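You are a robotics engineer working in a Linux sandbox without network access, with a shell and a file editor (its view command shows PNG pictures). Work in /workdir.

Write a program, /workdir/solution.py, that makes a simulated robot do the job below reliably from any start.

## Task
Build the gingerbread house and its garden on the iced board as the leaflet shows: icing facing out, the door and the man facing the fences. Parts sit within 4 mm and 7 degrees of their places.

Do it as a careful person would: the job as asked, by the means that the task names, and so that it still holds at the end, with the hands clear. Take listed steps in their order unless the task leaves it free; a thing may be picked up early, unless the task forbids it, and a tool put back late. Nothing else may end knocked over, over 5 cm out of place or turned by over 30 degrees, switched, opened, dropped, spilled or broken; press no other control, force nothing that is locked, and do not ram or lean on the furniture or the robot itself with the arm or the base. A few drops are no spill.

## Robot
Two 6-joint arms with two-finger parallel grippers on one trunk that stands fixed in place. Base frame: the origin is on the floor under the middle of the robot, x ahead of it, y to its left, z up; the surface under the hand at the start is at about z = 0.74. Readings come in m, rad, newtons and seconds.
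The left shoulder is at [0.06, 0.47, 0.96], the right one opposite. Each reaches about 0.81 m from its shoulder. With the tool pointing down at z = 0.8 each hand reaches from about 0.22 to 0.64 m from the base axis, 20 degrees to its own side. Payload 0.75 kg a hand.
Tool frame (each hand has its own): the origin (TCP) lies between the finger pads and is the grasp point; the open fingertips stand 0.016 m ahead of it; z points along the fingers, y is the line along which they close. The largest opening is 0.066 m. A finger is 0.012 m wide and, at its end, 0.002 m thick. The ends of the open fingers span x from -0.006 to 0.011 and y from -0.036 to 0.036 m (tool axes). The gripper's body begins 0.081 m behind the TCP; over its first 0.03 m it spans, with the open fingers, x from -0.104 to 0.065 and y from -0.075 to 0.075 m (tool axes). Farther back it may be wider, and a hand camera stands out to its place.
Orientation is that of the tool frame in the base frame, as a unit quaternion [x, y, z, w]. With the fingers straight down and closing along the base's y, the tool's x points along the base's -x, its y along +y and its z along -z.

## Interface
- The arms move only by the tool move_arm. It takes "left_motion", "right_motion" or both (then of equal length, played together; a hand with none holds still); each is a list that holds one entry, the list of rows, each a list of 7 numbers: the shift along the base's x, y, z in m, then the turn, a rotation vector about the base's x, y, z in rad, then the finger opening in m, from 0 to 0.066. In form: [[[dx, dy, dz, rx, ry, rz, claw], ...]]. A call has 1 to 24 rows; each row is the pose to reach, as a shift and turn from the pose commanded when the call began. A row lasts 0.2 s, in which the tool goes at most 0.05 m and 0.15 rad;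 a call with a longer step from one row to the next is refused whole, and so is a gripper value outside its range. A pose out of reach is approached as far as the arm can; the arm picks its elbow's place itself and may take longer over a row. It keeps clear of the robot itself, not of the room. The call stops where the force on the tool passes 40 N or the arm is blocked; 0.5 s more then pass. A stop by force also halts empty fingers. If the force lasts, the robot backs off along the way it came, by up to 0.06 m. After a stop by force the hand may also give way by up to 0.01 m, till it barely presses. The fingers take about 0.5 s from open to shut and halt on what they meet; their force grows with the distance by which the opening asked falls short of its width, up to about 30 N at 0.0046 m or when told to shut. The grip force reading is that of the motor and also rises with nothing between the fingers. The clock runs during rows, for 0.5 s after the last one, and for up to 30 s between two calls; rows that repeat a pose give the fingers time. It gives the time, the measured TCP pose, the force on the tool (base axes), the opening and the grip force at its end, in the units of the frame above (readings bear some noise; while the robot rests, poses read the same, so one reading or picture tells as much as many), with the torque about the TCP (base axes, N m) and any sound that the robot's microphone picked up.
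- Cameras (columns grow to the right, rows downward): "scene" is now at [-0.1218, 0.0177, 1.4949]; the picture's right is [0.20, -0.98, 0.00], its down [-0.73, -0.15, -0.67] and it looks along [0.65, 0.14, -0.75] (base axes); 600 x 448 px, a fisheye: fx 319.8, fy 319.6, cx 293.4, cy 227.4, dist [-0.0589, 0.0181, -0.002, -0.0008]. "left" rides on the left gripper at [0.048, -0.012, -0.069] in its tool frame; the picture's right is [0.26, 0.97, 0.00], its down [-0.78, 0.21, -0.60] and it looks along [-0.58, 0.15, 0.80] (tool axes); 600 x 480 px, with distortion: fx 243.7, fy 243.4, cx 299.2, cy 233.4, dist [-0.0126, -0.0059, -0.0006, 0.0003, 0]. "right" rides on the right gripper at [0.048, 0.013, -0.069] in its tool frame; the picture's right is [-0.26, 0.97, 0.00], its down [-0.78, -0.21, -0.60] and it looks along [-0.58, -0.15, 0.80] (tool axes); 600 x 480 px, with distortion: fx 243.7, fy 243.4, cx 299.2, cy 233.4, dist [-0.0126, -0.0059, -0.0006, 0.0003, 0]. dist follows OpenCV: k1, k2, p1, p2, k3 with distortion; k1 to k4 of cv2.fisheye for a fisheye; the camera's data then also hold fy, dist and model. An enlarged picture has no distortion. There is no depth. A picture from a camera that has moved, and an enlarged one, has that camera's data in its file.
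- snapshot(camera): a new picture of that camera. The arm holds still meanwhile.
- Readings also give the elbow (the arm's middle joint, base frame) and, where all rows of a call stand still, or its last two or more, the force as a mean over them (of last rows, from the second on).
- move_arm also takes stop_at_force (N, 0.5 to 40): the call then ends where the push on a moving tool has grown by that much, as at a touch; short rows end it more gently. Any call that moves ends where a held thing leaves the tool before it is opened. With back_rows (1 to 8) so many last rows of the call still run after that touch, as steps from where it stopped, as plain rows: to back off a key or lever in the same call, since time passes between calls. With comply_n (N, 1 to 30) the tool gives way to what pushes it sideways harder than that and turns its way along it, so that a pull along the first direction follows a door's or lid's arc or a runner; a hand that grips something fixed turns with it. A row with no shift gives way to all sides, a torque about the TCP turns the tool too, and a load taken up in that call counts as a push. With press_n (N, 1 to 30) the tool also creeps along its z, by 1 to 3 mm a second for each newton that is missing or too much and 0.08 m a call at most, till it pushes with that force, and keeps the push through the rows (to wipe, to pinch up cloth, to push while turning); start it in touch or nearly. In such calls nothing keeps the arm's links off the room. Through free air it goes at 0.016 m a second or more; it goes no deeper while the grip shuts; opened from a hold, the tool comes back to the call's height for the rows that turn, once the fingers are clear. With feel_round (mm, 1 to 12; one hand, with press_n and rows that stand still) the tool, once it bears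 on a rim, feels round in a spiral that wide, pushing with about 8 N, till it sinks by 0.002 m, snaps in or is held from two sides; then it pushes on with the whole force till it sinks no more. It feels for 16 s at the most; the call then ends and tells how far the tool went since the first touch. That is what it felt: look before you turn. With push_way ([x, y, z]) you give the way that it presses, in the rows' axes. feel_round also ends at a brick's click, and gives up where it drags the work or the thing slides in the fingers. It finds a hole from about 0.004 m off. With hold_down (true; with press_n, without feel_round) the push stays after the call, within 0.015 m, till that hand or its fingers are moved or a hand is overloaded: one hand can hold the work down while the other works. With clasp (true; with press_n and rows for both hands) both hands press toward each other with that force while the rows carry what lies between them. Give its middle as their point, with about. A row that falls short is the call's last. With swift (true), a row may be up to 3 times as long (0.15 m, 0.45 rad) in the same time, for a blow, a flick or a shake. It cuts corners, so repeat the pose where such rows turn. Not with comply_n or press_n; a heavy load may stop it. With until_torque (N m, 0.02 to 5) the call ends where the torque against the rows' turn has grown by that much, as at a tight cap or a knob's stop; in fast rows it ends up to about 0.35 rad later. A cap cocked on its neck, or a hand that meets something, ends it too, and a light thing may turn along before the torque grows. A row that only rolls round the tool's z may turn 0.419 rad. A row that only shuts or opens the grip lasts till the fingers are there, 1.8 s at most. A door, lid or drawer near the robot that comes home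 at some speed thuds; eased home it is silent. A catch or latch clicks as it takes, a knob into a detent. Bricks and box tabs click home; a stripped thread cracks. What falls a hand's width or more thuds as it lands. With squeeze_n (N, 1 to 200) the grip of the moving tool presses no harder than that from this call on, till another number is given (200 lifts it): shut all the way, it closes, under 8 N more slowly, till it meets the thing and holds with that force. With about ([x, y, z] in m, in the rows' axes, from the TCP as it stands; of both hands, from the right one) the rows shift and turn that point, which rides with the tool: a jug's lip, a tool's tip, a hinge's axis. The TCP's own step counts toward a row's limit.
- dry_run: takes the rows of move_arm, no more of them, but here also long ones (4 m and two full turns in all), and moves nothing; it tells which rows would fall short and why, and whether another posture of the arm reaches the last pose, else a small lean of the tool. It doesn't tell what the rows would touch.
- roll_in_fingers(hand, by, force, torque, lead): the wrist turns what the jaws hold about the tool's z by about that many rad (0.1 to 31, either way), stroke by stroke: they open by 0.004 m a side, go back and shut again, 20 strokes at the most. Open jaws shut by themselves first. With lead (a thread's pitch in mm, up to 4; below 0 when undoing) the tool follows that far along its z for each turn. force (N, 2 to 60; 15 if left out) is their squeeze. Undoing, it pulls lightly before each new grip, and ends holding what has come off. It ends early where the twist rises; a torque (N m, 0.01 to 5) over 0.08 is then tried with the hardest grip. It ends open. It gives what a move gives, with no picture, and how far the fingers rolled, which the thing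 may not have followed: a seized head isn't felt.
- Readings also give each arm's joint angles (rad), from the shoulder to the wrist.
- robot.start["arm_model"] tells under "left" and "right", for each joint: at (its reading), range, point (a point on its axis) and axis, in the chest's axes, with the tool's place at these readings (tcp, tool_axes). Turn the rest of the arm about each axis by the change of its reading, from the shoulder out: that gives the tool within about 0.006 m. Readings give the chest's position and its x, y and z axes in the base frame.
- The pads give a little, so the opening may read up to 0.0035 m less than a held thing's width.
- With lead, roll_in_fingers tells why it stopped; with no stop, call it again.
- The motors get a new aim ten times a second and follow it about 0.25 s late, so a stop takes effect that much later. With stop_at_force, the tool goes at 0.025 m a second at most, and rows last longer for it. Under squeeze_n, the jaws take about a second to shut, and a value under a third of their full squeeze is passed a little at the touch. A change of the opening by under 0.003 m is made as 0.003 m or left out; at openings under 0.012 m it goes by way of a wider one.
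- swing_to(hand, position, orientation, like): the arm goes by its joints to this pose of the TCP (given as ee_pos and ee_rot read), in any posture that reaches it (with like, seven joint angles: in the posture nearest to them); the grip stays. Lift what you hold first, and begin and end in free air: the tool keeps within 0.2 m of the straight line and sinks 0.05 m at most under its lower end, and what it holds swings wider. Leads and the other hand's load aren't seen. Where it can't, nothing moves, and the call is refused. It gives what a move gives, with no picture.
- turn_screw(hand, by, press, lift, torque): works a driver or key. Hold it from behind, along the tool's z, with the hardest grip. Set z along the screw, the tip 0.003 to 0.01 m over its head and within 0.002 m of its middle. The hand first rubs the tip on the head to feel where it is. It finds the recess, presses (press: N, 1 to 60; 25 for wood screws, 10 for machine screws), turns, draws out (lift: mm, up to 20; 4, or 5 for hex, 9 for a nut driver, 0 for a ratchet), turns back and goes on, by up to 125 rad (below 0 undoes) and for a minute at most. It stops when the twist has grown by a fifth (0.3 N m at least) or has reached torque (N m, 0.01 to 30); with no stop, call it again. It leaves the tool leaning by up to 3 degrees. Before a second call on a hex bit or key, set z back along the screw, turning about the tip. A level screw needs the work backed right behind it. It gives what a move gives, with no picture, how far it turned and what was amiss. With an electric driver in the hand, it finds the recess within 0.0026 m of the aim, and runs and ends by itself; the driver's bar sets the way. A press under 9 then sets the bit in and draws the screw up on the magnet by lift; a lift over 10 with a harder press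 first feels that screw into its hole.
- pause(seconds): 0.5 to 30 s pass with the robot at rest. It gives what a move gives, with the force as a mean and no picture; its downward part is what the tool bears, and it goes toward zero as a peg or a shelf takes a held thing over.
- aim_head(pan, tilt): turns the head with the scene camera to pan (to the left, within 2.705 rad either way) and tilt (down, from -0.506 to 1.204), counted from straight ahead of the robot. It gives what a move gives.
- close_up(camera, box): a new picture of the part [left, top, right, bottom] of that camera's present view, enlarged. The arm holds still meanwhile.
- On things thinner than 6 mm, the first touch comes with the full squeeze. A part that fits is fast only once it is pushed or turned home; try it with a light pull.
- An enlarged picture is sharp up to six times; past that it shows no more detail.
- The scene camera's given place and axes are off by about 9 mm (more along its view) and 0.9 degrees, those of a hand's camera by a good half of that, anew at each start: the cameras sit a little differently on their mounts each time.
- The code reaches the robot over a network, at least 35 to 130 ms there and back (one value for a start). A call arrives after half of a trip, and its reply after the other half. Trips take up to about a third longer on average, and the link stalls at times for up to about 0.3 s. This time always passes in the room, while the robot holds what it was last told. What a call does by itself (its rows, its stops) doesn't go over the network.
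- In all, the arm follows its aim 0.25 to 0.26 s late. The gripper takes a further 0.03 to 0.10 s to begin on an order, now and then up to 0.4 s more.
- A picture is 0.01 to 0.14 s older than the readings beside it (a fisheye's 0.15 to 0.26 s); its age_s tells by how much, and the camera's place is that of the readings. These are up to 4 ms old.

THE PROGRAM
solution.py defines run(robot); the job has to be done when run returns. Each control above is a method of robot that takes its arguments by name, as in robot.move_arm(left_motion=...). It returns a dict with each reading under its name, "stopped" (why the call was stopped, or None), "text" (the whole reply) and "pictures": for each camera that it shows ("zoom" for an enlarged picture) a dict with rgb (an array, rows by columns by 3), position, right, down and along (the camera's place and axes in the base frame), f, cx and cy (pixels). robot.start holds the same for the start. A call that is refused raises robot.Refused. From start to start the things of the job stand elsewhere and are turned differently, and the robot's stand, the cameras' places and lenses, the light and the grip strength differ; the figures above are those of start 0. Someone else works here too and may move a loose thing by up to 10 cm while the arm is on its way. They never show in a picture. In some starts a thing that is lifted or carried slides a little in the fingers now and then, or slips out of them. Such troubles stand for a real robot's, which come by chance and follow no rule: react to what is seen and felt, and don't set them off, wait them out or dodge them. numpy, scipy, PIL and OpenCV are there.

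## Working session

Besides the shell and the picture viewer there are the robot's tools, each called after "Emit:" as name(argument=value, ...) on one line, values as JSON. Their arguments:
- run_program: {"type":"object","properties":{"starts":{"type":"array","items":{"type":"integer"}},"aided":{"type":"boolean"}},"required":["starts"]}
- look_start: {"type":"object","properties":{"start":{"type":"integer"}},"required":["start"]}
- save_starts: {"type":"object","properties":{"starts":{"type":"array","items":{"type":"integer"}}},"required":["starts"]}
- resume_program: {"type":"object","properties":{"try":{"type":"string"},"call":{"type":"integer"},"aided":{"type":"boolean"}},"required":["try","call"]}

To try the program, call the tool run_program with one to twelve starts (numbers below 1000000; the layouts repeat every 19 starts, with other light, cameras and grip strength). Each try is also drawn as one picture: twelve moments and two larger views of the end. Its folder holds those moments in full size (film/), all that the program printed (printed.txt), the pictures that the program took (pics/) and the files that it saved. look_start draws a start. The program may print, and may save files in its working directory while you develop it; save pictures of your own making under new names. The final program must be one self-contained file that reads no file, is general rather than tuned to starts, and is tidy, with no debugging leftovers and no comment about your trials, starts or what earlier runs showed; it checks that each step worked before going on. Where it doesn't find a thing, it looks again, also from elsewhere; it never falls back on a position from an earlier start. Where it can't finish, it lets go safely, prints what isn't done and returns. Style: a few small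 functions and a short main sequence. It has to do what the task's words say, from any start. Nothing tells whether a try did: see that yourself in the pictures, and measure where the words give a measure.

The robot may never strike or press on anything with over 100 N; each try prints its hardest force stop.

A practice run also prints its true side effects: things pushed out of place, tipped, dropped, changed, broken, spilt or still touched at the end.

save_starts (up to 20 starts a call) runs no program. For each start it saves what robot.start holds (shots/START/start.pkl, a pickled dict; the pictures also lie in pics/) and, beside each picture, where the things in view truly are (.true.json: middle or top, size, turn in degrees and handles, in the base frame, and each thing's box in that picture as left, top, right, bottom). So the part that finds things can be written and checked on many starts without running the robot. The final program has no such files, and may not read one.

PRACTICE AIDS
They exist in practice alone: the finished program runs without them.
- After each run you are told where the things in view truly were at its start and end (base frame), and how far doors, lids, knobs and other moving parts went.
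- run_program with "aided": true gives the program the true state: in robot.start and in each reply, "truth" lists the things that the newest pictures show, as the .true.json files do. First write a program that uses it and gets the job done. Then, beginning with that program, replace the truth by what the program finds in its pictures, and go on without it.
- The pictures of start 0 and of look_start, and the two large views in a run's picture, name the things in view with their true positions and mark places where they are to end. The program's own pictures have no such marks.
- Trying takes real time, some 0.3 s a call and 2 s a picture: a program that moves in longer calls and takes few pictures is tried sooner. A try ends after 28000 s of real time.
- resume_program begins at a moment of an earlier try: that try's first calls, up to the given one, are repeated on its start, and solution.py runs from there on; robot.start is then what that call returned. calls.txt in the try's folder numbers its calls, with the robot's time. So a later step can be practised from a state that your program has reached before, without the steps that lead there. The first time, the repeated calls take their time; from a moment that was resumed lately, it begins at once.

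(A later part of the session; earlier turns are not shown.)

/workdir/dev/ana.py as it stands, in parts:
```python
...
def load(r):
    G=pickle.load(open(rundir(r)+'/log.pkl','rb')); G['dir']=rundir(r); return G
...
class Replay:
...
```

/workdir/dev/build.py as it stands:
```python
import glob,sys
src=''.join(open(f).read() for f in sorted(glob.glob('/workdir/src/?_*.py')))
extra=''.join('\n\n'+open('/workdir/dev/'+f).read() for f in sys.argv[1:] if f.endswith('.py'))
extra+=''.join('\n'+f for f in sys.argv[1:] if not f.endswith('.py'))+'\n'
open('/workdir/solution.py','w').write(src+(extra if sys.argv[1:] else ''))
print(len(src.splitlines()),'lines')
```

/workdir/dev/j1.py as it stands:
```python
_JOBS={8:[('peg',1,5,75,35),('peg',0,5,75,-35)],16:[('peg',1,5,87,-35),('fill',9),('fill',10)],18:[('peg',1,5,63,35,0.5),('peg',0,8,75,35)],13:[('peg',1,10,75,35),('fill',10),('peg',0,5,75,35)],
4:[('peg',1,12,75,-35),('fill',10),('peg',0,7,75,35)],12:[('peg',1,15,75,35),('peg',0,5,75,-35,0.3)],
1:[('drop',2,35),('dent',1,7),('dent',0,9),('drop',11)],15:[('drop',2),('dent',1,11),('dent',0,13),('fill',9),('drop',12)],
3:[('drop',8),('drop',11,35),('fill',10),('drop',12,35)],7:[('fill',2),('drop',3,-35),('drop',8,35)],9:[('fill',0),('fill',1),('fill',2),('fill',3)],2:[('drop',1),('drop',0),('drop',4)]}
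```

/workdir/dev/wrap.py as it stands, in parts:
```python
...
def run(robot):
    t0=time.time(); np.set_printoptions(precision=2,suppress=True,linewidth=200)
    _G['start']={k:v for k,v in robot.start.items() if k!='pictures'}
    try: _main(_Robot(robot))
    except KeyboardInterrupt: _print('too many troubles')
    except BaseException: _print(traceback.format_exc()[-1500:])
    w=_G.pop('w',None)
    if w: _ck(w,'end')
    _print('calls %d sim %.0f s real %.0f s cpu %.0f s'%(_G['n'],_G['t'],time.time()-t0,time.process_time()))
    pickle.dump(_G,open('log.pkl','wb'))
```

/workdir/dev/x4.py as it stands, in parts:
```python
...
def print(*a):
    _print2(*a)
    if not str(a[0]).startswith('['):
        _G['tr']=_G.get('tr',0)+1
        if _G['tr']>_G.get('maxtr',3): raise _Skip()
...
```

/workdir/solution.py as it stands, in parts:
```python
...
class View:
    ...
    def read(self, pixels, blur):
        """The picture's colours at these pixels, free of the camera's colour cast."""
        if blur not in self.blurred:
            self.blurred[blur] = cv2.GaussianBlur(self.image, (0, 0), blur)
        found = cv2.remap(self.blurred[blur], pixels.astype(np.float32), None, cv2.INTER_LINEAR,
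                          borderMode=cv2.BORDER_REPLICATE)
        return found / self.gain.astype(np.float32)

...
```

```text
           ~~~~~~^^^^^^^^^^^^^^^^^^^^^^^^^^^^^^^^^^^^^^^^^^^^^^^^^^^^^^^^^^^^^^^^^^^^^^^^^^^^^^^^^^^^^^^^^^^^^^^^^^^^^
  File "solution.py", line 2028, in _dumps
    b=io.BytesIO(); _P(b).dump(o); return zlib.compress(b.getvalue(),1)
                    ~~^^^
TypeError: 'NoneType' object is not callable

Traceback (most recent call last):
  File "solution.py", line 2095, in run
    if w: _ck(w,'end')
          ~~~^^^^^^^^^
  File "solution.py", line 2065, in _ck
    def _ck(w,tag): _G['cks'][_G['n']]=(tag,_dumps(w))
                                            ~~~~~~^^^
  File "solution.py", line 2028, in _dumps
    b=io.BytesIO(); _P(b).dump(o); return zlib.compress(b.getvalue(),1)
                    ~~^^^
TypeError: 'NoneType' object is not callable

start 99: the program crashed; ended at 11 s after 6 calls; force stops 0; side effects: none; picture: runs/015_start99/film.png
truly, at the start (base frame, m): iced board middle [0.462, 0.028, 0.756], turned -90.0 degrees; gingerbread door gable middle [0.509, 0.264, 0.812], turned -94.0 degrees; gingerbread window gable middle [0.58, 0.258, 0.812], turned -94.0 degrees; gingerbread side wall middle [0.371, 0.274, 0.783], turned -94.0 degrees; gingerbread side wall middle [0.44, 0.269, 0.783], turned -94.0 degrees; gingerbread roof middle [0.362, 0.487, 0.754], turned 167.0 degrees; gingerbread roof middle [0.676, 0.441, 0.754], turned -155.0 degrees; biscuit tree middle [0.592, -0.244, 0.793], turned -103.0 degrees; biscuit tree middle [0.572, -0.326, 0.793], turned -103.0 degrees; gingerbread man middle [0.499, -0.265, 0.786], turned -103.0 degrees; wafer fence middle [0.426, -0.205, 0.772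], turned -103.0 degrees; wafer fence middle [0.407, -0.287, 0.772], turned -103.0 degrees; red lollipop middle [0.391, -0.165, 0.758], turned 115.0 degrees; yellow lollipop middle [0.367, -0.274, 0.772], turned 169.0 degrees; candy stick middle [0.459, -0.423, 0.758], turned -90.0 degrees; wall stand middle [0.475, 0.266, 0.751], turned -94.0 degrees
truly, at the end (base frame, m): iced board middle [0.462, 0.028, 0.756], turned -90.0 degrees; gingerbread door gable middle [0.509, 0.264, 0.812], turned -94.0 degrees; gingerbread window gable middle [0.58, 0.258, 0.812], turned -94.0 degrees; gingerbread side wall middle [0.371, 0.274, 0.783], turned -94.0 degrees; gingerbread side wall middle [0.44, 0.269, 0.783], turned -94.0 degrees; gingerbread roof middle [0.362, 0.487, 0.754], turned 167.0 degrees; gingerbread roof middle [0.676, 0.441, 0.754], turned -155.0 degrees; biscuit tree middle [0.592, -0.244, 0.793], turned -103.0 degrees; biscuit tree middle [0.572, -0.326, 0.793], turned -103.0 degrees; gingerbread man middle [0.499, -0.265, 0.786], turned -103.0 degrees; wafer fence middle [0.426, -0.205, 0.772], turned -103.0 degrees; wafer fence middle [0.407, -0.287, 0.772], turned -103.0 degrees; red lollipop middle [0.391, -0.165, 0.758], turned 115.0 degrees; yellow lollipop middle [0.367, -0.274, 0.772], turned 169.0 degrees; candy stick middle [0.459, -0.423, 0.758], turned -90.0 degrees
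Traceback (most recent call last):
  File "solution.py", line 2091, in run
    try: _main(_Robot(robot))
         ~~~~~^^^^^^^^^^^^^^^
  File "solution.py", line 2199, in _main
    w=World(robot); get_ready(w)
                    ~~~~~~~~~^^^
  File "solution.py", line 2074, in get_ready
    if not _G.get('resumed'): _get_ready(w); _ck(w,'ready')
                              ~~~~~~~~~~^^^
  File "solution.py", line 1656, in get_ready
    seek(world, wide, thing, tries)
    ~~~~^^^^^^^^^^^^^^^^^^^^^^^^^^^
  File "solution.py", line 1273, in seek
    thing.known = bool(poses) and try_poses(world, view, thing, poses, put_loose)
                                  ~~~~~~~~~^^^^^^^^^^^^^^^^^^^^^^^^^^^^^^^^^^^^^^
  File "solution.py", line 1256, in try_poses
    return bool(measure(world, view, thing, WINDOW_SIZE))
                ~~~~~~~^^^^^^^^^^^^^^^^^^^^^^^^^^^^^^^^^
  File "solution.py", line 2056, in measure
    before=_dumps((w,view.__class__,{x:y for x,y in view.__dict__.items() if x not in('blurred','solids')},thing,a,k)) if _G.get('full',1) else None
           ~~~~~~^^^^^^^^^^^^^^^^^^^^^^^^^^^^^^^^^^^^^^^^^^^^^^^^^^^^^^^^^^^^^^^^^^^^^^^^^^^^^^^^^^^^^^^^^^^^^^^^^^^^^
  File "solution.py", line 2028, in _dumps
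    b=io.BytesIO(); _P(b).dump(o); return zlib.compress(b.getvalue(),1)
                    ~~^^^
TypeError: 'NoneType' object is not callable

Traceback (most recent call last):
  File "solution.py", line 2095, in run
    if w: _ck(w,'end')
          ~~~^^^^^^^^^
  File "solution.py", line 2065, in _ck
    def _ck(w,tag): _G['cks'][_G['n']]=(tag,_dumps(w))
                                            ~~~~~~^^^
  File "solution.py", line 2028, in _dumps
    b=io.BytesIO(); _P(b).dump(o); return zlib.compress(b.getvalue(),1)
                    ~~^^^
TypeError: 'NoneType' object is not callable

start 102: the program crashed; ended at 11 s after 6 calls; force stops 0; side effects: none; picture: runs/015_start102/film.png
truly, at the start (base frame, m): iced board middle [0.498, -0.007, 0.756], turned -90.0 degrees; gingerbread door gable middle [0.537, 0.243, 0.812], turned -90.0 degrees; gingerbread window gable middle [0.608, 0.243, 0.812], turned -90.0 degrees; gingerbread side wall middle [0.398, 0.243, 0.783], turned -90.0 degrees; gingerbread side wall middle [0.468, 0.243, 0.783], turned -90.0 degrees; gingerbread roof middle [0.426, 0.435, 0.754], turned -95.0 degrees; gingerbread roof middle [0.756, 0.422, 0.754], turned 176.0 degrees; biscuit tree middle [0.637, -0.257, 0.793], turned -87.0 degrees; biscuit tree middle [0.64, -0.341, 0.793], turned -87.0 degrees; gingerbread man middle [0.553, -0.303, 0.786], turned -87.0 degrees; wafer fence middle [0.467, -0.265, 0.772], turned -87.0 degrees; wafer fence middle [0.47, -0.348, 0.772], turned -87.0 degrees; red lollipop middle [0.349, -0.207, 0.748], turned 16.0 degrees; yellow lollipop middle [0.497, -0.449, 0.759], turned 125.0 degrees; candy stick middle [0.564, -0.447, 0.758], turned -103.0 degrees;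 trimmings stand middle [0.553, -0.303, 0.754], turned -87.0 degrees
truly, at the end (base frame, m): iced board middle [0.498, -0.007, 0.756], turned -90.0 degrees; gingerbread door gable middle [0.537, 0.243, 0.812], turned -90.0 degrees; gingerbread window gable middle [0.608, 0.243, 0.812], turned -90.0 degrees; gingerbread side wall middle [0.398, 0.243, 0.783], turned -90.0 degrees; gingerbread side wall middle [0.468, 0.243, 0.783], turned -90.0 degrees; gingerbread roof middle [0.426, 0.435, 0.754], turned -95.0 degrees; gingerbread roof middle [0.756, 0.422, 0.754], turned 176.0 degrees; biscuit tree middle [0.637, -0.257, 0.793], turned -87.0 degrees; biscuit tree middle [0.64, -0.341, 0.793], turned -87.0 degrees; gingerbread man middle [0.553, -0.303, 0.786], turned -87.0 degrees; wafer fence middle [0.467, -0.265, 0.772], turned -87.0 degrees; wafer fence middle [0.47, -0.348, 0.772], turned -87.0 degrees; red lollipop middle [0.349, -0.207, 0.748], turned 16.0 degrees; yellow lollipop middle [0.497, -0.449, 0.759], turned 125.0 degrees; candy stick middle [0.564, -0.447, 0.758], turned -103.0 degrees
Traceback (most recent call last):
  File "solution.py", line 2091, in run
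    try: _main(_Robot(robot))
         ~~~~~^^^^^^^^^^^^^^^
  File "solution.py", line 2199, in _main
    w=World(robot); get_ready(w)
                    ~~~~~~~~~^^^
  File "solution.py", line 2074, in get_ready
    if not _G.get('resumed'): _get_ready(w); _ck(w,'ready')
                              ~~~~~~~~~~^^^
  File "solution.py", line 1656, in get_ready
    seek(world, wide, thing, tries)
    ~~~~^^^^^^^^^^^^^^^^^^^^^^^^^^^
  File "solution.py", line 1273, in seek
    thing.known = bool(poses) and try_poses(world, view, thing, poses, put_loose)
                                  ~~~~~~~~~^^^^^^^^^^^^^^^^^^^^^^^^^^^^^^^^^^^^^^
  File "solution.py", line 1256, in try_poses
    return bool(measure(world, view, thing, WINDOW_SIZE))
                ~~~~~~~^^^^^^^^^^^^^^^^^^^^^^^^^^^^^^^^^
  File "solution.py", line 2056, in measure
    before=_dumps((w,view.__class__,{x:y for x,y in view.__dict__.items() if x not in('blurred','solids')},thing,a,k)) if _G.get('full',1) else None
           ~~~~~~^^^^^^^^^^^^^^^^^^^^^^^^^^^^^^^^^^^^^^^^^^^^^^^^^^^^^^^^^^^^^^^^^^^^^^^^^^^^^^^^^^^^^^^^^^^^^^^^^^^^^
  File "solution.py", line 2028, in _dumps
    b=io.BytesIO(); _P(b).dump(o); return zlib.compress(b.getvalue(),1)
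                    ~~^^^
TypeError: 'NoneType' object is not callable

Traceback (most recent call last):
  File "solution.py", line 2095, in run
    if w: _ck(w,'end')
          ~~~^^^^^^^^^
  File "solution.py", line 2065, in _ck
    def _ck(w,tag): _G['cks'][_G['n']]=(tag,_dumps(w))
                                            ~~~~~~^^^
  File "solution.py", line 2028, in _dumps
    b=io.BytesIO(); _P(b).dump(o); return zlib.compress(b.getvalue(),1)
                    ~~^^^
TypeError: 'NoneType' object is not callable

start 103: the program crashed; ended at 11 s after 6 calls; force stops 0; side effects: none; picture: runs/015_start103/film.png
truly, at the start (base frame, m): iced board middle [0.392, 0.028, 0.756], turned -90.0 degrees; gingerbread door gable middle [0.453, 0.266, 0.812], turned -95.0 degrees; gingerbread window gable middle [0.524, 0.259, 0.812], turned -95.0 degrees; gingerbread side wall middle [0.315, 0.279, 0.783], turned -95.0 degrees; gingerbread side wall middle [0.384, 0.272, 0.783], turned -95.0 degrees; gingerbread roof middle [0.338, 0.443, 0.754], turned -121.0 degrees; gingerbread roof middle [0.5, 0.518, 0.754], turned 13.0 degrees; biscuit tree middle [0.485, -0.212, 0.793], turned -84.0 degrees; biscuit tree middle [0.493, -0.296, 0.793], turned -84.0 degrees; gingerbread man middle [0.404, -0.262, 0.786], turned -84.0 degrees; wafer fence middle [0.315, -0.229, 0.772], turned -84.0 degrees; wafer fence middle [0.324, -0.313, 0.772], turned -84.0 degrees; red lollipop middle [0.525, -0.063, 0.752], turned 28.0 degrees; yellow lollipop middle [0.211, -0.173, 0.748], turned -180.0 degrees; candy stick middle [0.43, -0.418, 0.758], turned -128.0 degrees; wall stand middle [0.419, 0.269, 0.751], turned -95.0 degrees
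truly, at the end (base frame, m): iced board middle [0.392, 0.028, 0.756], turned -90.0 degrees; gingerbread door gable middle [0.453, 0.266, 0.812], turned -95.0 degrees; gingerbread window gable middle [0.524, 0.259, 0.812], turned -95.0 degrees; gingerbread side wall middle [0.315, 0.279, 0.783], turned -95.0 degrees; gingerbread side wall middle [0.384, 0.272, 0.783], turned -95.0 degrees; gingerbread roof middle [0.338, 0.443, 0.754], turned -121.0 degrees; gingerbread roof middle [0.5, 0.518, 0.754], turned 13.0 degrees; biscuit tree middle [0.485, -0.212, 0.793], turned -84.0 degrees; biscuit tree middle [0.493, -0.296, 0.793], turned -84.0 degrees; gingerbread man middle [0.404, -0.262, 0.786], turned -84.0 degrees; wafer fence middle [0.315, -0.229, 0.772], turned -84.0 degrees; wafer fence middle [0.324, -0.313, 0.772], turned -84.0 degrees; red lollipop middle [0.525, -0.063, 0.752], turned 28.0 degrees; yellow lollipop middle [0.211, -0.173, 0.748], turned -180.0 degrees; candy stick middle [0.43, -0.418, 0.758], turned -128.0 degrees; candy rest middle [0.43, -0.418, 0.748], turned -128.0 degrees
Traceback (most recent call last):
  File "solution.py", line 2091, in run
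    try: _main(_Robot(robot))
         ~~~~~^^^^^^^^^^^^^^^
  File "solution.py", line 2199, in _main
    w=World(robot); get_ready(w)
                    ~~~~~~~~~^^^
  File "solution.py", line 2074, in get_ready
    if not _G.get('resumed'): _get_ready(w); _ck(w,'ready')
                              ~~~~~~~~~~^^^
  File "solution.py", line 1656, in get_ready
    seek(world, wide, thing, tries)
    ~~~~^^^^^^^^^^^^^^^^^^^^^^^^^^^
  File "solution.py", line 1273, in seek
    thing.known = bool(poses) and try_poses(world, view, thing, poses, put_loose)
                                  ~~~~~~~~~^^^^^^^^^^^^^^^^^^^^^^^^^^^^^^^^^^^^^^
  File "solution.py", line 1256, in try_poses
    return bool(measure(world, view, thing, WINDOW_SIZE))
                ~~~~~~~^^^^^^^^^^^^^^^^^^^^^^^^^^^^^^^^^
  File "solution.py", line 2056, in measure
    before=_dumps((w,view.__class__,{x:y for x,y in view.__dict__.items() if x not in('blurred','solids')},thing,a,k)) if _G.get('full',1) else None
           ~~~~~~^^^^^^^^^^^^^^^^^^^^^^^^^^^^^^^^^^^^^^^^^^^^^^^^^^^^^^^^^^^^^^^^^^^^^^^^^^^^^^^^^^^^^^^^^^^^^^^^^^^^^
  File "solution.py", line 2028, in _dumps
    b=io.BytesIO(); _P(b).dump(o); return zlib.compress(b.getvalue(),1)
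                    ~~^^^
TypeError: 'NoneType' object is not callable

Traceback (most recent call last):
  File "solution.py", line 2095, in run
    if w: _ck(w,'end')
          ~~~^^^^^^^^^
  File "solution.py", line 2065, in _ck
    def _ck(w,tag): _G['cks'][_G['n']]=(tag,_dumps(w))
                                            ~~~~~~^^^
  File "solution.py", line 2028, in _dumps
    b=io.BytesIO(); _P(b).dump(o); return zlib.compress(b.getvalue(),1)
                    ~~^^^
TypeError: 'NoneType' object is not callable

start 104: the program crashed; ended at 8 s after 6 calls; force stops 0; side effects: none; picture: runs/015_start104/film.png
truly, at the start (base frame, m): iced board middle [0.533, -0.042, 0.756], turned -90.0 degrees; gingerbread door gable middle [0.579, 0.214, 0.812], turned -100.0 degrees; gingerbread window gable middle [0.649, 0.202, 0.812], turned -100.0 degrees; gingerbread side wall middle [0.442, 0.238, 0.783], turned -100.0 degrees; gingerbread side wall middle [0.511, 0.226, 0.783], turned -100.0 degrees; gingerbread roof middle [0.418, 0.406, 0.754], turned -31.0 degrees; gingerbread roof middle [0.771, 0.365, 0.754], turned -11.0 degrees; biscuit tree middle [0.651, -0.302, 0.793], turned -101.0 degrees; biscuit tree middle [0.635, -0.385, 0.793], turned -101.0 degrees; gingerbread man middle [0.559, -0.328, 0.786], turned -101.0 degrees; wafer fence middle [0.484, -0.27, 0.772], turned -101.0 degrees; wafer fence middle [0.468, -0.353, 0.772], turned -101.0 degrees; red lollipop middle [0.436, -0.396, 0.754], turned 41.0 degrees; yellow lollipop middle [0.483, -0.219, 0.748], turned -86.0 degrees; candy stick middle [0.42, -0.474, 0.758], turned -56.0 degrees; trimmings stand middle [0.559, -0.328, 0.754], turned -101.0 degrees
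truly, at the end (base frame, m): iced board middle [0.533, -0.042, 0.756], turned -90.0 degrees; gingerbread door gable middle [0.579, 0.214, 0.812], turned -100.0 degrees; gingerbread window gable middle [0.649, 0.202, 0.812], turned -100.0 degrees; gingerbread side wall middle [0.442, 0.238, 0.783], turned -100.0 degrees; gingerbread side wall middle [0.511, 0.226, 0.783], turned -100.0 degrees; gingerbread roof middle [0.418, 0.406, 0.754], turned -31.0 degrees; gingerbread roof middle [0.771, 0.365, 0.754], turned -11.0 degrees; biscuit tree middle [0.651, -0.302, 0.793], turned -101.0 degrees; biscuit tree middle [0.635, -0.385, 0.793], turned -101.0 degrees; gingerbread man middle [0.559, -0.328, 0.786], turned -101.0 degrees; wafer fence middle [0.484, -0.27, 0.772], turned -101.0 degrees; wafer fence middle [0.468, -0.353, 0.772], turned -101.0 degrees; red lollipop middle [0.436, -0.396, 0.754], turned 41.0 degrees; yellow lollipop middle [0.483, -0.219, 0.748], turned -86.0 degrees; candy stick middle [0.42, -0.474, 0.758], turned -56.0 degrees; candy rest middle [0.42, -0.474, 0.748], turned -56.0 degrees
Traceback (most recent call last):
  File "solution.py", line 2091, in run
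    try: _main(_Robot(robot))
         ~~~~~^^^^^^^^^^^^^^^
  File "solution.py", line 2199, in _main
    w=World(robot); get_ready(w)
                    ~~~~~~~~~^^^
  File "solution.py", line 2074, in get_ready
    if not _G.get('resumed'): _get_ready(w); _ck(w,'ready')
                              ~~~~~~~~~~^^^
  File "solution.py", line 1656, in get_ready
    seek(world, wide, thing, tries)
    ~~~~^^^^^^^^^^^^^^^^^^^^^^^^^^^
  File "solution.py", line 1273, in seek
    thing.known = bool(poses) and try_poses(world, view, thing, poses, put_loose)
                                  ~~~~~~~~~^^^^^^^^^^^^^^^^^^^^^^^^^^^^^^^^^^^^^^
  File "solution.py", line 1256, in try_poses
    return bool(measure(world, view, thing, WINDOW_SIZE))
                ~~~~~~~^^^^^^^^^^^^^^^^^^^^^^^^^^^^^^^^^
  File "solution.py", line 2056, in measure
    before=_dumps((w,view.__class__,{x:y for x,y in view.__dict__.items() if x not in('blurred','solids')},thing,a,k)) if _G.get('full',1) else None
           ~~~~~~^^^^^^^^^^^^^^^^^^^^^^^^^^^^^^^^^^^^^^^^^^^^^^^^^^^^^^^^^^^^^^^^^^^^^^^^^^^^^^^^^^^^^^^^^^^^^^^^^^^^^
  File "solution.py", line 2028, in _dumps
    b=io.BytesIO(); _P(b).dump(o); return zlib.compress(b.getvalue(),1)
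                    ~~^^^
TypeError: 'NoneType' object is not callable

Traceback (most recent call last):
  File "solution.py", line 2095, in run
    if w: _ck(w,'end')
          ~~~^^^^^^^^^
  File "solution.py", line 2065, in _ck
    def _ck(w,tag): _G['cks'][_G['n']]=(tag,_dumps(w))
                                            ~~~~~~^^^
  File "solution.py", line 2028, in _dumps
    b=io.BytesIO(); _P(b).dump(o); return zlib.compress(b.getvalue(),1)
                    ~~^^^
TypeError: 'NoneType' object is not callable

start 107: the program crashed; ended at 11 s after 6 calls; force stops 0; side effects: none; picture: runs/015_start107/film.png
truly, at the start (base frame, m): iced board middle [0.392, -0.113, 0.756], turned -90.0 degrees; gingerbread door gable middle [0.448, 0.139, 0.812], turned -88.0 degrees; gingerbread window gable middle [0.518, 0.142, 0.812], turned -88.0 degrees; gingerbread side wall middle [0.309, 0.133, 0.783], turned -88.0 degrees; gingerbread side wall middle [0.379, 0.136, 0.783], turned -88.0 degrees; gingerbread roof middle [0.353, 0.386, 0.754], turned -47.0 degrees; gingerbread roof middle [0.599, 0.341, 0.754], turned -126.0 degrees; biscuit tree middle [0.482, -0.343, 0.793], turned -90.0 degrees; biscuit tree middle [0.482, -0.427, 0.793], turned -90.0 degrees; gingerbread man middle [0.397, -0.385, 0.786], turned -90.0 degrees; wafer fence middle [0.312, -0.343, 0.772], turned -90.0 degrees; wafer fence middle [0.312, -0.427, 0.772], turned -90.0 degrees; red lollipop middle [0.518, -0.166, 0.748], turned -175.0 degrees; yellow lollipop middle [0.519, -0.367, 0.753], turned -137.0 degrees; candy stick middle [0.426, -0.572, 0.758], turned -116.0 degrees; wall stand middle [0.414, 0.138, 0.751], turned -88.0 degrees
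truly, at the end (base frame, m): iced board middle [0.392, -0.113, 0.756], turned -90.0 degrees; gingerbread door gable middle [0.448, 0.139, 0.812], turned -88.0 degrees; gingerbread window gable middle [0.518, 0.142, 0.812], turned -88.0 degrees; gingerbread side wall middle [0.309, 0.133, 0.783], turned -88.0 degrees; gingerbread side wall middle [0.379, 0.136, 0.783], turned -88.0 degrees; gingerbread roof middle [0.353, 0.386, 0.754], turned -47.0 degrees; gingerbread roof middle [0.599, 0.341, 0.754], turned -126.0 degrees; biscuit tree middle [0.482, -0.343, 0.793], turned -90.0 degrees; biscuit tree middle [0.482, -0.427, 0.793], turned -90.0 degrees; gingerbread man middle [0.397, -0.385, 0.786], turned -90.0 degrees; wafer fence middle [0.312, -0.343, 0.772], turned -90.0 degrees; wafer fence middle [0.312, -0.427, 0.772], turned -90.0 degrees; red lollipop middle [0.518, -0.166, 0.748], turned -175.0 degrees; yellow lollipop middle [0.519, -0.367, 0.753], turned -137.0 degrees; candy stick middle [0.426, -0.572, 0.758], turned -116.0 degrees; candy rest middle [0.426, -0.572, 0.748], turned -116.0 degrees
Traceback (most recent call last):
  File "solution.py", line 2091, in run
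    try: _main(_Robot(robot))
         ~~~~~^^^^^^^^^^^^^^^
  File "solution.py", line 2199, in _main
    w=World(robot); get_ready(w)
                    ~~~~~~~~~^^^
  File "solution.py", line 2074, in get_ready
    if not _G.get('resumed'): _get_ready(w); _ck(w,'ready')
                              ~~~~~~~~~~^^^
  File "solution.py", line 1656, in get_ready
    seek(world, wide, thing, tries)
    ~~~~^^^^^^^^^^^^^^^^^^^^^^^^^^^
  File "solution.py", line 1273, in seek
    thing.known = bool(poses) and try_poses(world, view, thing, poses, put_loose)
                                  ~~~~~~~~~^^^^^^^^^^^^^^^^^^^^^^^^^^^^^^^^^^^^^^
  File "solution.py", line 1256, in try_poses
    return bool(measure(world, view, thing, WINDOW_SIZE))
                ~~~~~~~^^^^^^^^^^^^^^^^^^^^^^^^^^^^^^^^^
  File "solution.py", line 2056, in measure
    before=_dumps((w,view.__class__,{x:y for x,y in view.__dict__.items() if x not in('blurred','solids')},thing,a,k)) if _G.get('full',1) else None
           ~~~~~~^^^^^^^^^^^^^^^^^^^^^^^^^^^^^^^^^^^^^^^^^^^^^^^^^^^^^^^^^^^^^^^^^^^^^^^^^^^^^^^^^^^^^^^^^^^^^^^^^^^^^
  File "solution.py", line 2028, in _dumps
    b=io.BytesIO(); _P(b).dump(o); return zlib.compress(b.getvalue(),1)
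                    ~~^^^
TypeError: 'NoneType' object is not callable

Traceback (most recent call last):
  File "solution.py", line 2095, in run
    if w: _ck(w,'end')
          ~~~^^^^^^^^^
  File "solution.py", line 2065, in _ck
    def _ck(w,tag): _G['cks'][_G['n']]=(tag,_dumps(w))
                                            ~~~~~~^^^
  File "solution.py", line 2028, in _dumps
    b=io.BytesIO(); _P(b).dump(o); return zlib.compress(b.getvalue(),1)
                    ~~^^^
TypeError: 'NoneType' object is not callable

start 108: the program crashed; ended at 10 s after 6 calls; force stops 0; side effects: none; picture: runs/015_start108/film.png
truly, at the start (base frame, m): iced board middle [0.427, -0.007, 0.756], turned -90.0 degrees; gingerbread door gable middle [0.47, 0.229, 0.812], turned -91.0 degrees; gingerbread window gable middle [0.541, 0.228, 0.812], turned -91.0 degrees; gingerbread side wall middle [0.331, 0.232, 0.783], turned -91.0 degrees; gingerbread side wall middle [0.401, 0.231, 0.783], turned -91.0 degrees; gingerbread roof middle [0.347, 0.391, 0.754], turned -90.0 degrees; gingerbread roof middle [0.565, 0.474, 0.754], turned 73.0 degrees; biscuit tree middle [0.556, -0.258, 0.793], turned -98.0 degrees; biscuit tree middle [0.545, -0.341, 0.793], turned -98.0 degrees; gingerbread man middle [0.466, -0.289, 0.786], turned -98.0 degrees; wafer fence middle [0.387, -0.236, 0.772], turned -98.0 degrees; wafer fence middle [0.376, -0.319, 0.772], turned -98.0 degrees; red lollipop middle [0.592, -0.409, 0.748], turned 136.0 degrees; yellow lollipop middle [0.595, -0.189, 0.753], turned 145.0 degrees; candy stick middle [0.34, -0.431, 0.758], turned -115.0 degrees; wall stand middle [0.436, 0.23, 0.751], turned -91.0 degrees
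truly, at the end (base frame, m): iced board middle [0.427, -0.007, 0.756], turned -90.0 degrees; gingerbread door gable middle [0.47, 0.229, 0.812], turned -91.0 degrees; gingerbread window gable middle [0.541, 0.228, 0.812], turned -91.0 degrees; gingerbread side wall middle [0.331, 0.232, 0.783], turned -91.0 degrees; gingerbread side wall middle [0.401, 0.231, 0.783], turned -91.0 degrees; gingerbread roof middle [0.347, 0.391, 0.754], turned -90.0 degrees; gingerbread roof middle [0.565, 0.474, 0.754], turned 73.0 degrees; biscuit tree middle [0.556, -0.258, 0.793], turned -98.0 degrees; biscuit tree middle [0.545, -0.341, 0.793], turned -98.0 degrees; gingerbread man middle [0.466, -0.289, 0.786], turned -98.0 degrees; wafer fence middle [0.387, -0.236, 0.772], turned -98.0 degrees; wafer fence middle [0.376, -0.319, 0.772], turned -98.0 degrees; red lollipop middle [0.592, -0.409, 0.748], turned 136.0 degrees; yellow lollipop middle [0.595, -0.189, 0.753], turned 145.0 degrees; candy stick middle [0.34, -0.431, 0.758], turned -115.0 degrees; candy rest middle [0.34, -0.431, 0.748], turned -115.0 degrees
Traceback (most recent call last):
  File "solution.py", line 2091, in run
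    try: _main(_Robot(robot))
         ~~~~~^^^^^^^^^^^^^^^
  File "solution.py", line 2199, in _main
    w=World(robot); get_ready(w)
                    ~~~~~~~~~^^^
  File "solution.py", line 2074, in get_ready
    if not _G.get('resumed'): _get_ready(w); _ck(w,'ready')
                              ~~~~~~~~~~^^^
  File "solution.py", line 1656, in get_ready
    seek(world, wide, thing, tries)
    ~~~~^^^^^^^^^^^^^^^^^^^^^^^^^^^
  File "solution.py", line 1273, in seek
    thing.known = bool(poses) and try_poses(world, view, thing, poses, put_loose)
                                  ~~~~~~~~~^^^^^^^^^^^^^^^^^^^^^^^^^^^^^^^^^^^^^^
  File "solution.py", line 1256, in try_poses
    return bool(measure(world, view, thing, WINDOW_SIZE))
                ~~~~~~~^^^^^^^^^^^^^^^^^^^^^^^^^^^^^^^^^
  File "solution.py", line 2056, in measure
    before=_dumps((w,view.__class__,{x:y for x,y in view.__dict__.items() if x not in('blurred','solids')},thing,a,k)) if _G.get('full',1) else None
           ~~~~~~^^^^^^^^^^^^^^^^^^^^^^^^^^^^^^^^^^^^^^^^^^^^^^^^^^^^^^^^^^^^^^^^^^^^^^^^^^^^^^^^^^^^^^^^^^^^^^^^^^^^^
  File "solution.py", line 2028, in _dumps
    b=io.BytesIO(); _P(b).dump(o); return zlib.compress(b.getvalue(),1)
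                    ~~^^^
TypeError: 'NoneType' object is not callable

Traceback (most recent call last):
  File "solution.py", line 2095, in run
    if w: _ck(w,'end')
          ~~~^^^^^^^^^
  File "solution.py", line 2065, in _ck
    def _ck(w,tag): _G['cks'][_G['n']]=(tag,_dumps(w))
                                            ~~~~~~^^^
  File "solution.py", line 2028, in _dumps
    b=io.BytesIO(); _P(b).dump(o); return zlib.compress(b.getvalue(),1)
                    ~~^^^
TypeError: 'NoneType' object is not callable

start 110: the program crashed; ended at 11 s after 6 calls; force stops 0; side effects: none; picture: runs/015_start110/film.png
truly, at the start (base frame, m): iced board middle [0.427, -0.078, 0.756], turned -90.0 degrees; gingerbread door gable middle [0.466, 0.172, 0.812], turned -90.0 degrees; gingerbread window gable middle [0.537, 0.172, 0.812], turned -90.0 degrees; gingerbread side wall middle [0.327, 0.172, 0.783], turned -90.0 degrees; gingerbread side wall middle [0.397, 0.172, 0.783], turned -90.0 degrees; gingerbread roof middle [0.347, 0.32, 0.754], turned -90.0 degrees; gingerbread roof middle [0.681, 0.361, 0.754], turned 69.0 degrees; biscuit tree middle [0.59, -0.367, 0.793], turned -105.0 degrees; biscuit tree middle [0.568, -0.448, 0.793], turned -105.0 degrees; gingerbread man middle [0.497, -0.386, 0.786], turned -105.0 degrees; wafer fence middle [0.426, -0.323, 0.772], turned -105.0 degrees; wafer fence middle [0.404, -0.404, 0.772], turned -105.0 degrees; red lollipop middle [0.731, -0.502, 0.748], turned 22.0 degrees; yellow lollipop middle [0.38, -0.685, 0.752], turned 27.0 degrees; candy stick middle [0.433, -0.516, 0.758], turned -100.0 degrees; wall stand middle [0.432, 0.172, 0.751], turned -90.0 degrees
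truly, at the end (base frame, m): iced board middle [0.427, -0.078, 0.756], turned -90.0 degrees; gingerbread door gable middle [0.466, 0.172, 0.812], turned -90.0 degrees; gingerbread window gable middle [0.537, 0.172, 0.812], turned -90.0 degrees; gingerbread side wall middle [0.327, 0.172, 0.783], turned -90.0 degrees; gingerbread side wall middle [0.397, 0.172, 0.783], turned -90.0 degrees; gingerbread roof middle [0.347, 0.32, 0.754], turned -90.0 degrees; gingerbread roof middle [0.681, 0.361, 0.754], turned 69.0 degrees; biscuit tree middle [0.59, -0.367, 0.793], turned -105.0 degrees; biscuit tree middle [0.568, -0.448, 0.793], turned -105.0 degrees; gingerbread man middle [0.497, -0.386, 0.786], turned -105.0 degrees; wafer fence middle [0.426, -0.323, 0.772], turned -105.0 degrees; wafer fence middle [0.404, -0.404, 0.772], turned -105.0 degrees; red lollipop middle [0.731, -0.502, 0.748], turned 22.0 degrees; yellow lollipop middle [0.38, -0.685, 0.752], turned 27.0 degrees; candy stick middle [0.433, -0.516, 0.758], turned -100.0 degrees; candy rest middle [0.433, -0.516, 0.748], turned -100.0 degrees
Traceback (most recent call last):
  File "solution.py", line 2091, in run
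    try: _main(_Robot(robot))
         ~~~~~^^^^^^^^^^^^^^^
  File "solution.py", line 2199, in _main
    w=World(robot); get_ready(w)
                    ~~~~~~~~~^^^
  File "solution.py", line 2074, in get_ready
    if not _G.get('resumed'): _get_ready(w); _ck(w,'ready')
                              ~~~~~~~~~~^^^
  File "solution.py", line 1656, in get_ready
    seek(world, wide, thing, tries)
    ~~~~^^^^^^^^^^^^^^^^^^^^^^^^^^^
  File "solution.py", line 1273, in seek
    thing.known = bool(poses) and try_poses(world, view, thing, poses, put_loose)
                                  ~~~~~~~~~^^^^^^^^^^^^^^^^^^^^^^^^^^^^^^^^^^^^^^
  File "solution.py", line 1256, in try_poses
    return bool(measure(world, view, thing, WINDOW_SIZE))
                ~~~~~~~^^^^^^^^^^^^^^^^^^^^^^^^^^^^^^^^^
  File "solution.py", line 2056, in measure
    before=_dumps((w,view.__class__,{x:y for x,y in view.__dict__.items() if x not in('blurred','solids')},thing,a,k)) if _G.get('full',1) else None
           ~~~~~~^^^^^^^^^^^^^^^^^^^^^^^^^^^^^^^^^^^^^^^^^^^^^^^^^^^^^^^^^^^^^^^^^^^^^^^^^^^^^^^^^^^^^^^^^^^^^^^^^^^^^
  File "solution.py", line 2028, in _dumps
    b=io.BytesIO(); _P(b).dump(o); return zlib.compress(b.getvalue(),1)
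                    ~~^^^
TypeError: 'NoneType' object is not callable

Traceback (most recent call last):
  File "solution.py", line 2095, in run
    if w: _ck(w,'end')
          ~~~^^^^^^^^^
  File "solution.py", line 2065, in _ck
    def _ck(w,tag): _G['cks'][_G['n']]=(tag,_dumps(w))
                                            ~~~~~~^^^
  File "solution.py", line 2028, in _dumps
    b=io.BytesIO(); _P(b).dump(o); return zlib.compress(b.getvalue(),1)
                    ~~^^^
TypeError: 'NoneType' object is not callable

start 111: the program crashed; ended at 11 s after 6 calls; force stops 0; side effects: none; picture: runs/015_start111/film.png
truly, at the start (base frame, m): iced board middle [0.392, 0.028, 0.756], turned -90.0 degrees; gingerbread door gable middle [0.444, 0.283, 0.812], turned -96.0 degrees; gingerbread window gable middle [0.515, 0.276, 0.812], turned -96.0 degrees; gingerbread side wall middle [0.306, 0.297, 0.783], turned -96.0 degrees; gingerbread side wall middle [0.376, 0.29, 0.783], turned -96.0 degrees; gingerbread roof middle [0.32, 0.533, 0.754], turned -97.0 degrees; gingerbread roof middle [0.595, 0.447, 0.754], turned 119.0 degrees; biscuit tree middle [0.473, -0.227, 0.793], turned -92.0 degrees; biscuit tree middle [0.471, -0.311, 0.793], turned -92.0 degrees; gingerbread man middle [0.387, -0.266, 0.786], turned -92.0 degrees; wafer fence middle [0.303, -0.222, 0.772], turned -92.0 degrees; wafer fence middle [0.301, -0.306, 0.772], turned -92.0 degrees; red lollipop middle [0.588, -0.157, 0.748], turned 156.0 degrees; yellow lollipop middle [0.704, -0.34, 0.748], turned 65.0 degrees; candy stick middle [0.386, -0.415, 0.758], turned -103.0 degrees; wall stand middle [0.41, 0.286, 0.751], turned -96.0 degrees
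truly, at the end (base frame, m): iced board middle [0.392, 0.028, 0.756], turned -90.0 degrees; gingerbread door gable middle [0.444, 0.283, 0.812], turned -96.0 degrees; gingerbread window gable middle [0.515, 0.276, 0.812], turned -96.0 degrees; gingerbread side wall middle [0.306, 0.297, 0.783], turned -96.0 degrees; gingerbread side wall middle [0.376, 0.29, 0.783], turned -96.0 degrees; gingerbread roof middle [0.32, 0.533, 0.754], turned -97.0 degrees; gingerbread roof middle [0.595, 0.447, 0.754], turned 119.0 degrees; biscuit tree middle [0.473, -0.227, 0.793], turned -92.0 degrees; biscuit tree middle [0.471, -0.311, 0.793], turned -92.0 degrees; gingerbread man middle [0.387, -0.266, 0.786], turned -92.0 degrees; wafer fence middle [0.303, -0.222, 0.772], turned -92.0 degrees; wafer fence middle [0.301, -0.306, 0.772], turned -92.0 degrees; red lollipop middle [0.588, -0.157, 0.748], turned 156.0 degrees; yellow lollipop middle [0.704, -0.34, 0.748], turned 65.0 degrees; candy stick middle [0.386, -0.415, 0.758], turned -103.0 degrees; candy rest middle [0.386, -0.415, 0.748], turned -103.0 degrees
Traceback (most recent call last):
  File "solution.py", line 2091, in run
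    try: _main(_Robot(robot))
         ~~~~~^^^^^^^^^^^^^^^
  File "solution.py", line 2199, in _main
    w=World(robot); get_ready(w)
                    ~~~~~~~~~^^^
  File "solution.py", line 2074, in get_ready
    if not _G.get('resumed'): _get_ready(w); _ck(w,'ready')
                              ~~~~~~~~~~^^^
  File "solution.py", line 1656, in get_ready
    seek(world, wide, thing, tries)
    ~~~~^^^^^^^^^^^^^^^^^^^^^^^^^^^
  File "solution.py", line 1273, in seek
    thing.known = bool(poses) and try_poses(world, view, thing, poses, put_loose)
                                  ~~~~~~~~~^^^^^^^^^^^^^^^^^^^^^^^^^^^^^^^^^^^^^^
  File "solution.py", line 1256, in try_poses
    return bool(measure(world, view, thing, WINDOW_SIZE))
                ~~~~~~~^^^^^^^^^^^^^^^^^^^^^^^^^^^^^^^^^
  File "solution.py", line 2056, in measure
    before=_dumps((w,view.__class__,{x:y for x,y in view.__dict__.items() if x not in('blurred','solids')},thing,a,k)) if _G.get('full',1) else None
           ~~~~~~^^^^^^^^^^^^^^^^^^^^^^^^^^^^^^^^^^^^^^^^^^^^^^^^^^^^^^^^^^^^^^^^^^^^^^^^^^^^^^^^^^^^^^^^^^^^^^^^^^^^^
  File "solution.py", line 2028, in _dumps
    b=io.BytesIO(); _P(b).dump(o); return zlib.compress(b.getvalue(),1)
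                    ~~^^^
TypeError: 'NoneType' object is not callable

Traceback (most recent call last):
  File "solution.py", line 2095, in run
    if w: _ck(w,'end')
          ~~~^^^^^^^^^
  File "solution.py", line 2065, in _ck
    def _ck(w,tag): _G['cks'][_G['n']]=(tag,_dumps(w))
                                            ~~~~~~^^^
  File "solution.py", line 2028, in _dumps
    b=io.BytesIO(); _P(b).dump(o); return zlib.compress(b.getvalue(),1)
                    ~~^^^
TypeError: 'NoneType' object is not callable

start 113: the program crashed; ended at 10 s after 6 calls; force stops 0; side effects: none; picture: runs/015_start113/film.png
truly, at the start (base frame, m): iced board middle [0.392, 0.028, 0.756], turned -90.0 degrees; gingerbread door gable middle [0.455, 0.287, 0.812], turned -89.0 degrees; gingerbread window gable middle [0.526, 0.289, 0.812], turned -89.0 degrees; gingerbread side wall middle [0.316, 0.284, 0.783], turned -89.0 degrees; gingerbread side wall middle [0.386, 0.286, 0.783], turned -89.0 degrees; gingerbread roof middle [0.307, 0.509, 0.754], turned 115.0 degrees; gingerbread roof middle [0.555, 0.554, 0.754], turned 172.0 degrees; biscuit tree middle [0.484, -0.204, 0.793], turned -88.0 degrees; biscuit tree middle [0.487, -0.288, 0.793], turned -88.0 degrees; gingerbread man middle [0.4, -0.248, 0.786], turned -88.0 degrees; wafer fence middle [0.314, -0.209, 0.772], turned -88.0 degrees; wafer fence middle [0.317, -0.293, 0.772], turned -88.0 degrees; red lollipop middle [0.285, -0.368, 0.748], turned 127.0 degrees; yellow lollipop middle [0.62, -0.427, 0.748], turned 81.0 degrees; candy stick middle [0.552, -0.375, 0.758], turned -82.0 degrees; wall stand middle [0.421, 0.287, 0.751], turned -89.0 degrees
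truly, at the end (base frame, m): iced board middle [0.392, 0.028, 0.756], turned -90.0 degrees; gingerbread door gable middle [0.455, 0.287, 0.812], turned -89.0 degrees; gingerbread window gable middle [0.526, 0.289, 0.812], turned -89.0 degrees; gingerbread side wall middle [0.316, 0.284, 0.783], turned -89.0 degrees; gingerbread side wall middle [0.386, 0.286, 0.783], turned -89.0 degrees; gingerbread roof middle [0.307, 0.509, 0.754], turned 115.0 degrees; gingerbread roof middle [0.555, 0.554, 0.754], turned 172.0 degrees; biscuit tree middle [0.484, -0.204, 0.793], turned -88.0 degrees; biscuit tree middle [0.487, -0.288, 0.793], turned -88.0 degrees; gingerbread man middle [0.4, -0.248, 0.786], turned -88.0 degrees; wafer fence middle [0.314, -0.209, 0.772], turned -88.0 degrees; wafer fence middle [0.317, -0.293, 0.772], turned -88.0 degrees; red lollipop middle [0.285, -0.368, 0.748], turned 127.0 degrees; yellow lollipop middle [0.62, -0.427, 0.748], turned 81.0 degrees; candy stick middle [0.552, -0.375, 0.758], turned -82.0 degrees
Traceback (most recent call last):
  File "solution.py", line 2091, in run
    try: _main(_Robot(robot))
         ~~~~~^^^^^^^^^^^^^^^
  File "solution.py", line 2199, in _main
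    w=World(robot); get_ready(w)
                    ~~~~~~~~~^^^
  File "solution.py", line 2074, in get_ready
    if not _G.get('resumed'): _get_ready(w); _ck(w,'ready')
                              ~~~~~~~~~~^^^
  File "solution.py", line 1656, in get_ready
    seek(world, wide, thing, tries)
    ~~~~^^^^^^^^^^^^^^^^^^^^^^^^^^^
  File "solution.py", line 1273, in seek
    thing.known = bool(poses) and try_poses(world, view, thing, poses, put_loose)
                                  ~~~~~~~~~^^^^^^^^^^^^^^^^^^^^^^^^^^^^^^^^^^^^^^
  File "solution.py", line 1256, in try_poses
    return bool(measure(world, view, thing, WINDOW_SIZE))
                ~~~~~~~^^^^^^^^^^^^^^^^^^^^^^^^^^^^^^^^^
  File "solution.py", line 2056, in measure
    before=_dumps((w,view.__class__,{x:y for x,y in view.__dict__.items() if x not in('blurred','solids')},thing,a,k)) if _G.get('full',1) else None
           ~~~~~~^^^^^^^^^^^^^^^^^^^^^^^^^^^^^^^^^^^^^^^^^^^^^^^^^^^^^^^^^^^^^^^^^^^^^^^^^^^^^^^^^^^^^^^^^^^^^^^^^^^^^
  File "solution.py", line 2028, in _dumps
    b=io.BytesIO(); _P(b).dump(o); return zlib.compress(b.getvalue(),1)
                    ~~^^^
TypeError: 'NoneType' object is not callable

Traceback (most recent call last):
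  File "solution.py", line 2095, in run
    if w: _ck(w,'end')
          ~~~^^^^^^^^^
  File "solution.py", line 2065, in _ck
    def _ck(w,tag): _G['cks'][_G['n']]=(tag,_dumps(w))
                                            ~~~~~~^^^
  File "solution.py", line 2028, in _dumps
    b=io.BytesIO(); _P(b).dump(o); return zlib.compress(b.getvalue(),1)
                    ~~^^^
TypeError: 'NoneType' object is not callable
```

```bash
cd /workdir && sed -i '/^_P=None$/d' dev/x5.py && sed -i 's/traceback.format_exc()\[-1500:\]/traceback.format_exc()[-700:]/' dev/wrap.py && cat > dev/smoke.py <<'E'
# replays the first calls of a recorded run through the built solution.py
import sys,runpy,os
__name__='x'; exec(open('/workdir/dev/ana.py').read())
G=load(sys.argv[1] if sys.argv[1:] else '14:37'); G['calls']=G['calls'][:int(sys.argv[2]) if sys.argv[2:] else 16]
os.chdir('/tmp')
try: runpy.run_path('/workdir/solution.py')['run'](Replay(G))
except Replay.End as e: print('replay ended',e)
E
timeout 60 python dev/build.py keep.py wrap.py x4.py x5.py j1.py "_G['maxtotal']=20" "_G['maxtr']=4" && timeout 200 python dev/smoke.py 2>&1 | tail -4; grep -o '^_[A-Za-z0-9_]*=\|^def _[A-Za-z0-9_]*\|^class _[A-Za-z0-9_]*' solution.py | sed 's/def //;s/class //;s/=//' | sort | uniq -d
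```

```text
2007 lines
  File "<string>", line 55, in call
x.Replay.End: move_arm

calls 10 sim 10 s real 5 s cpu 9 s
_main
```

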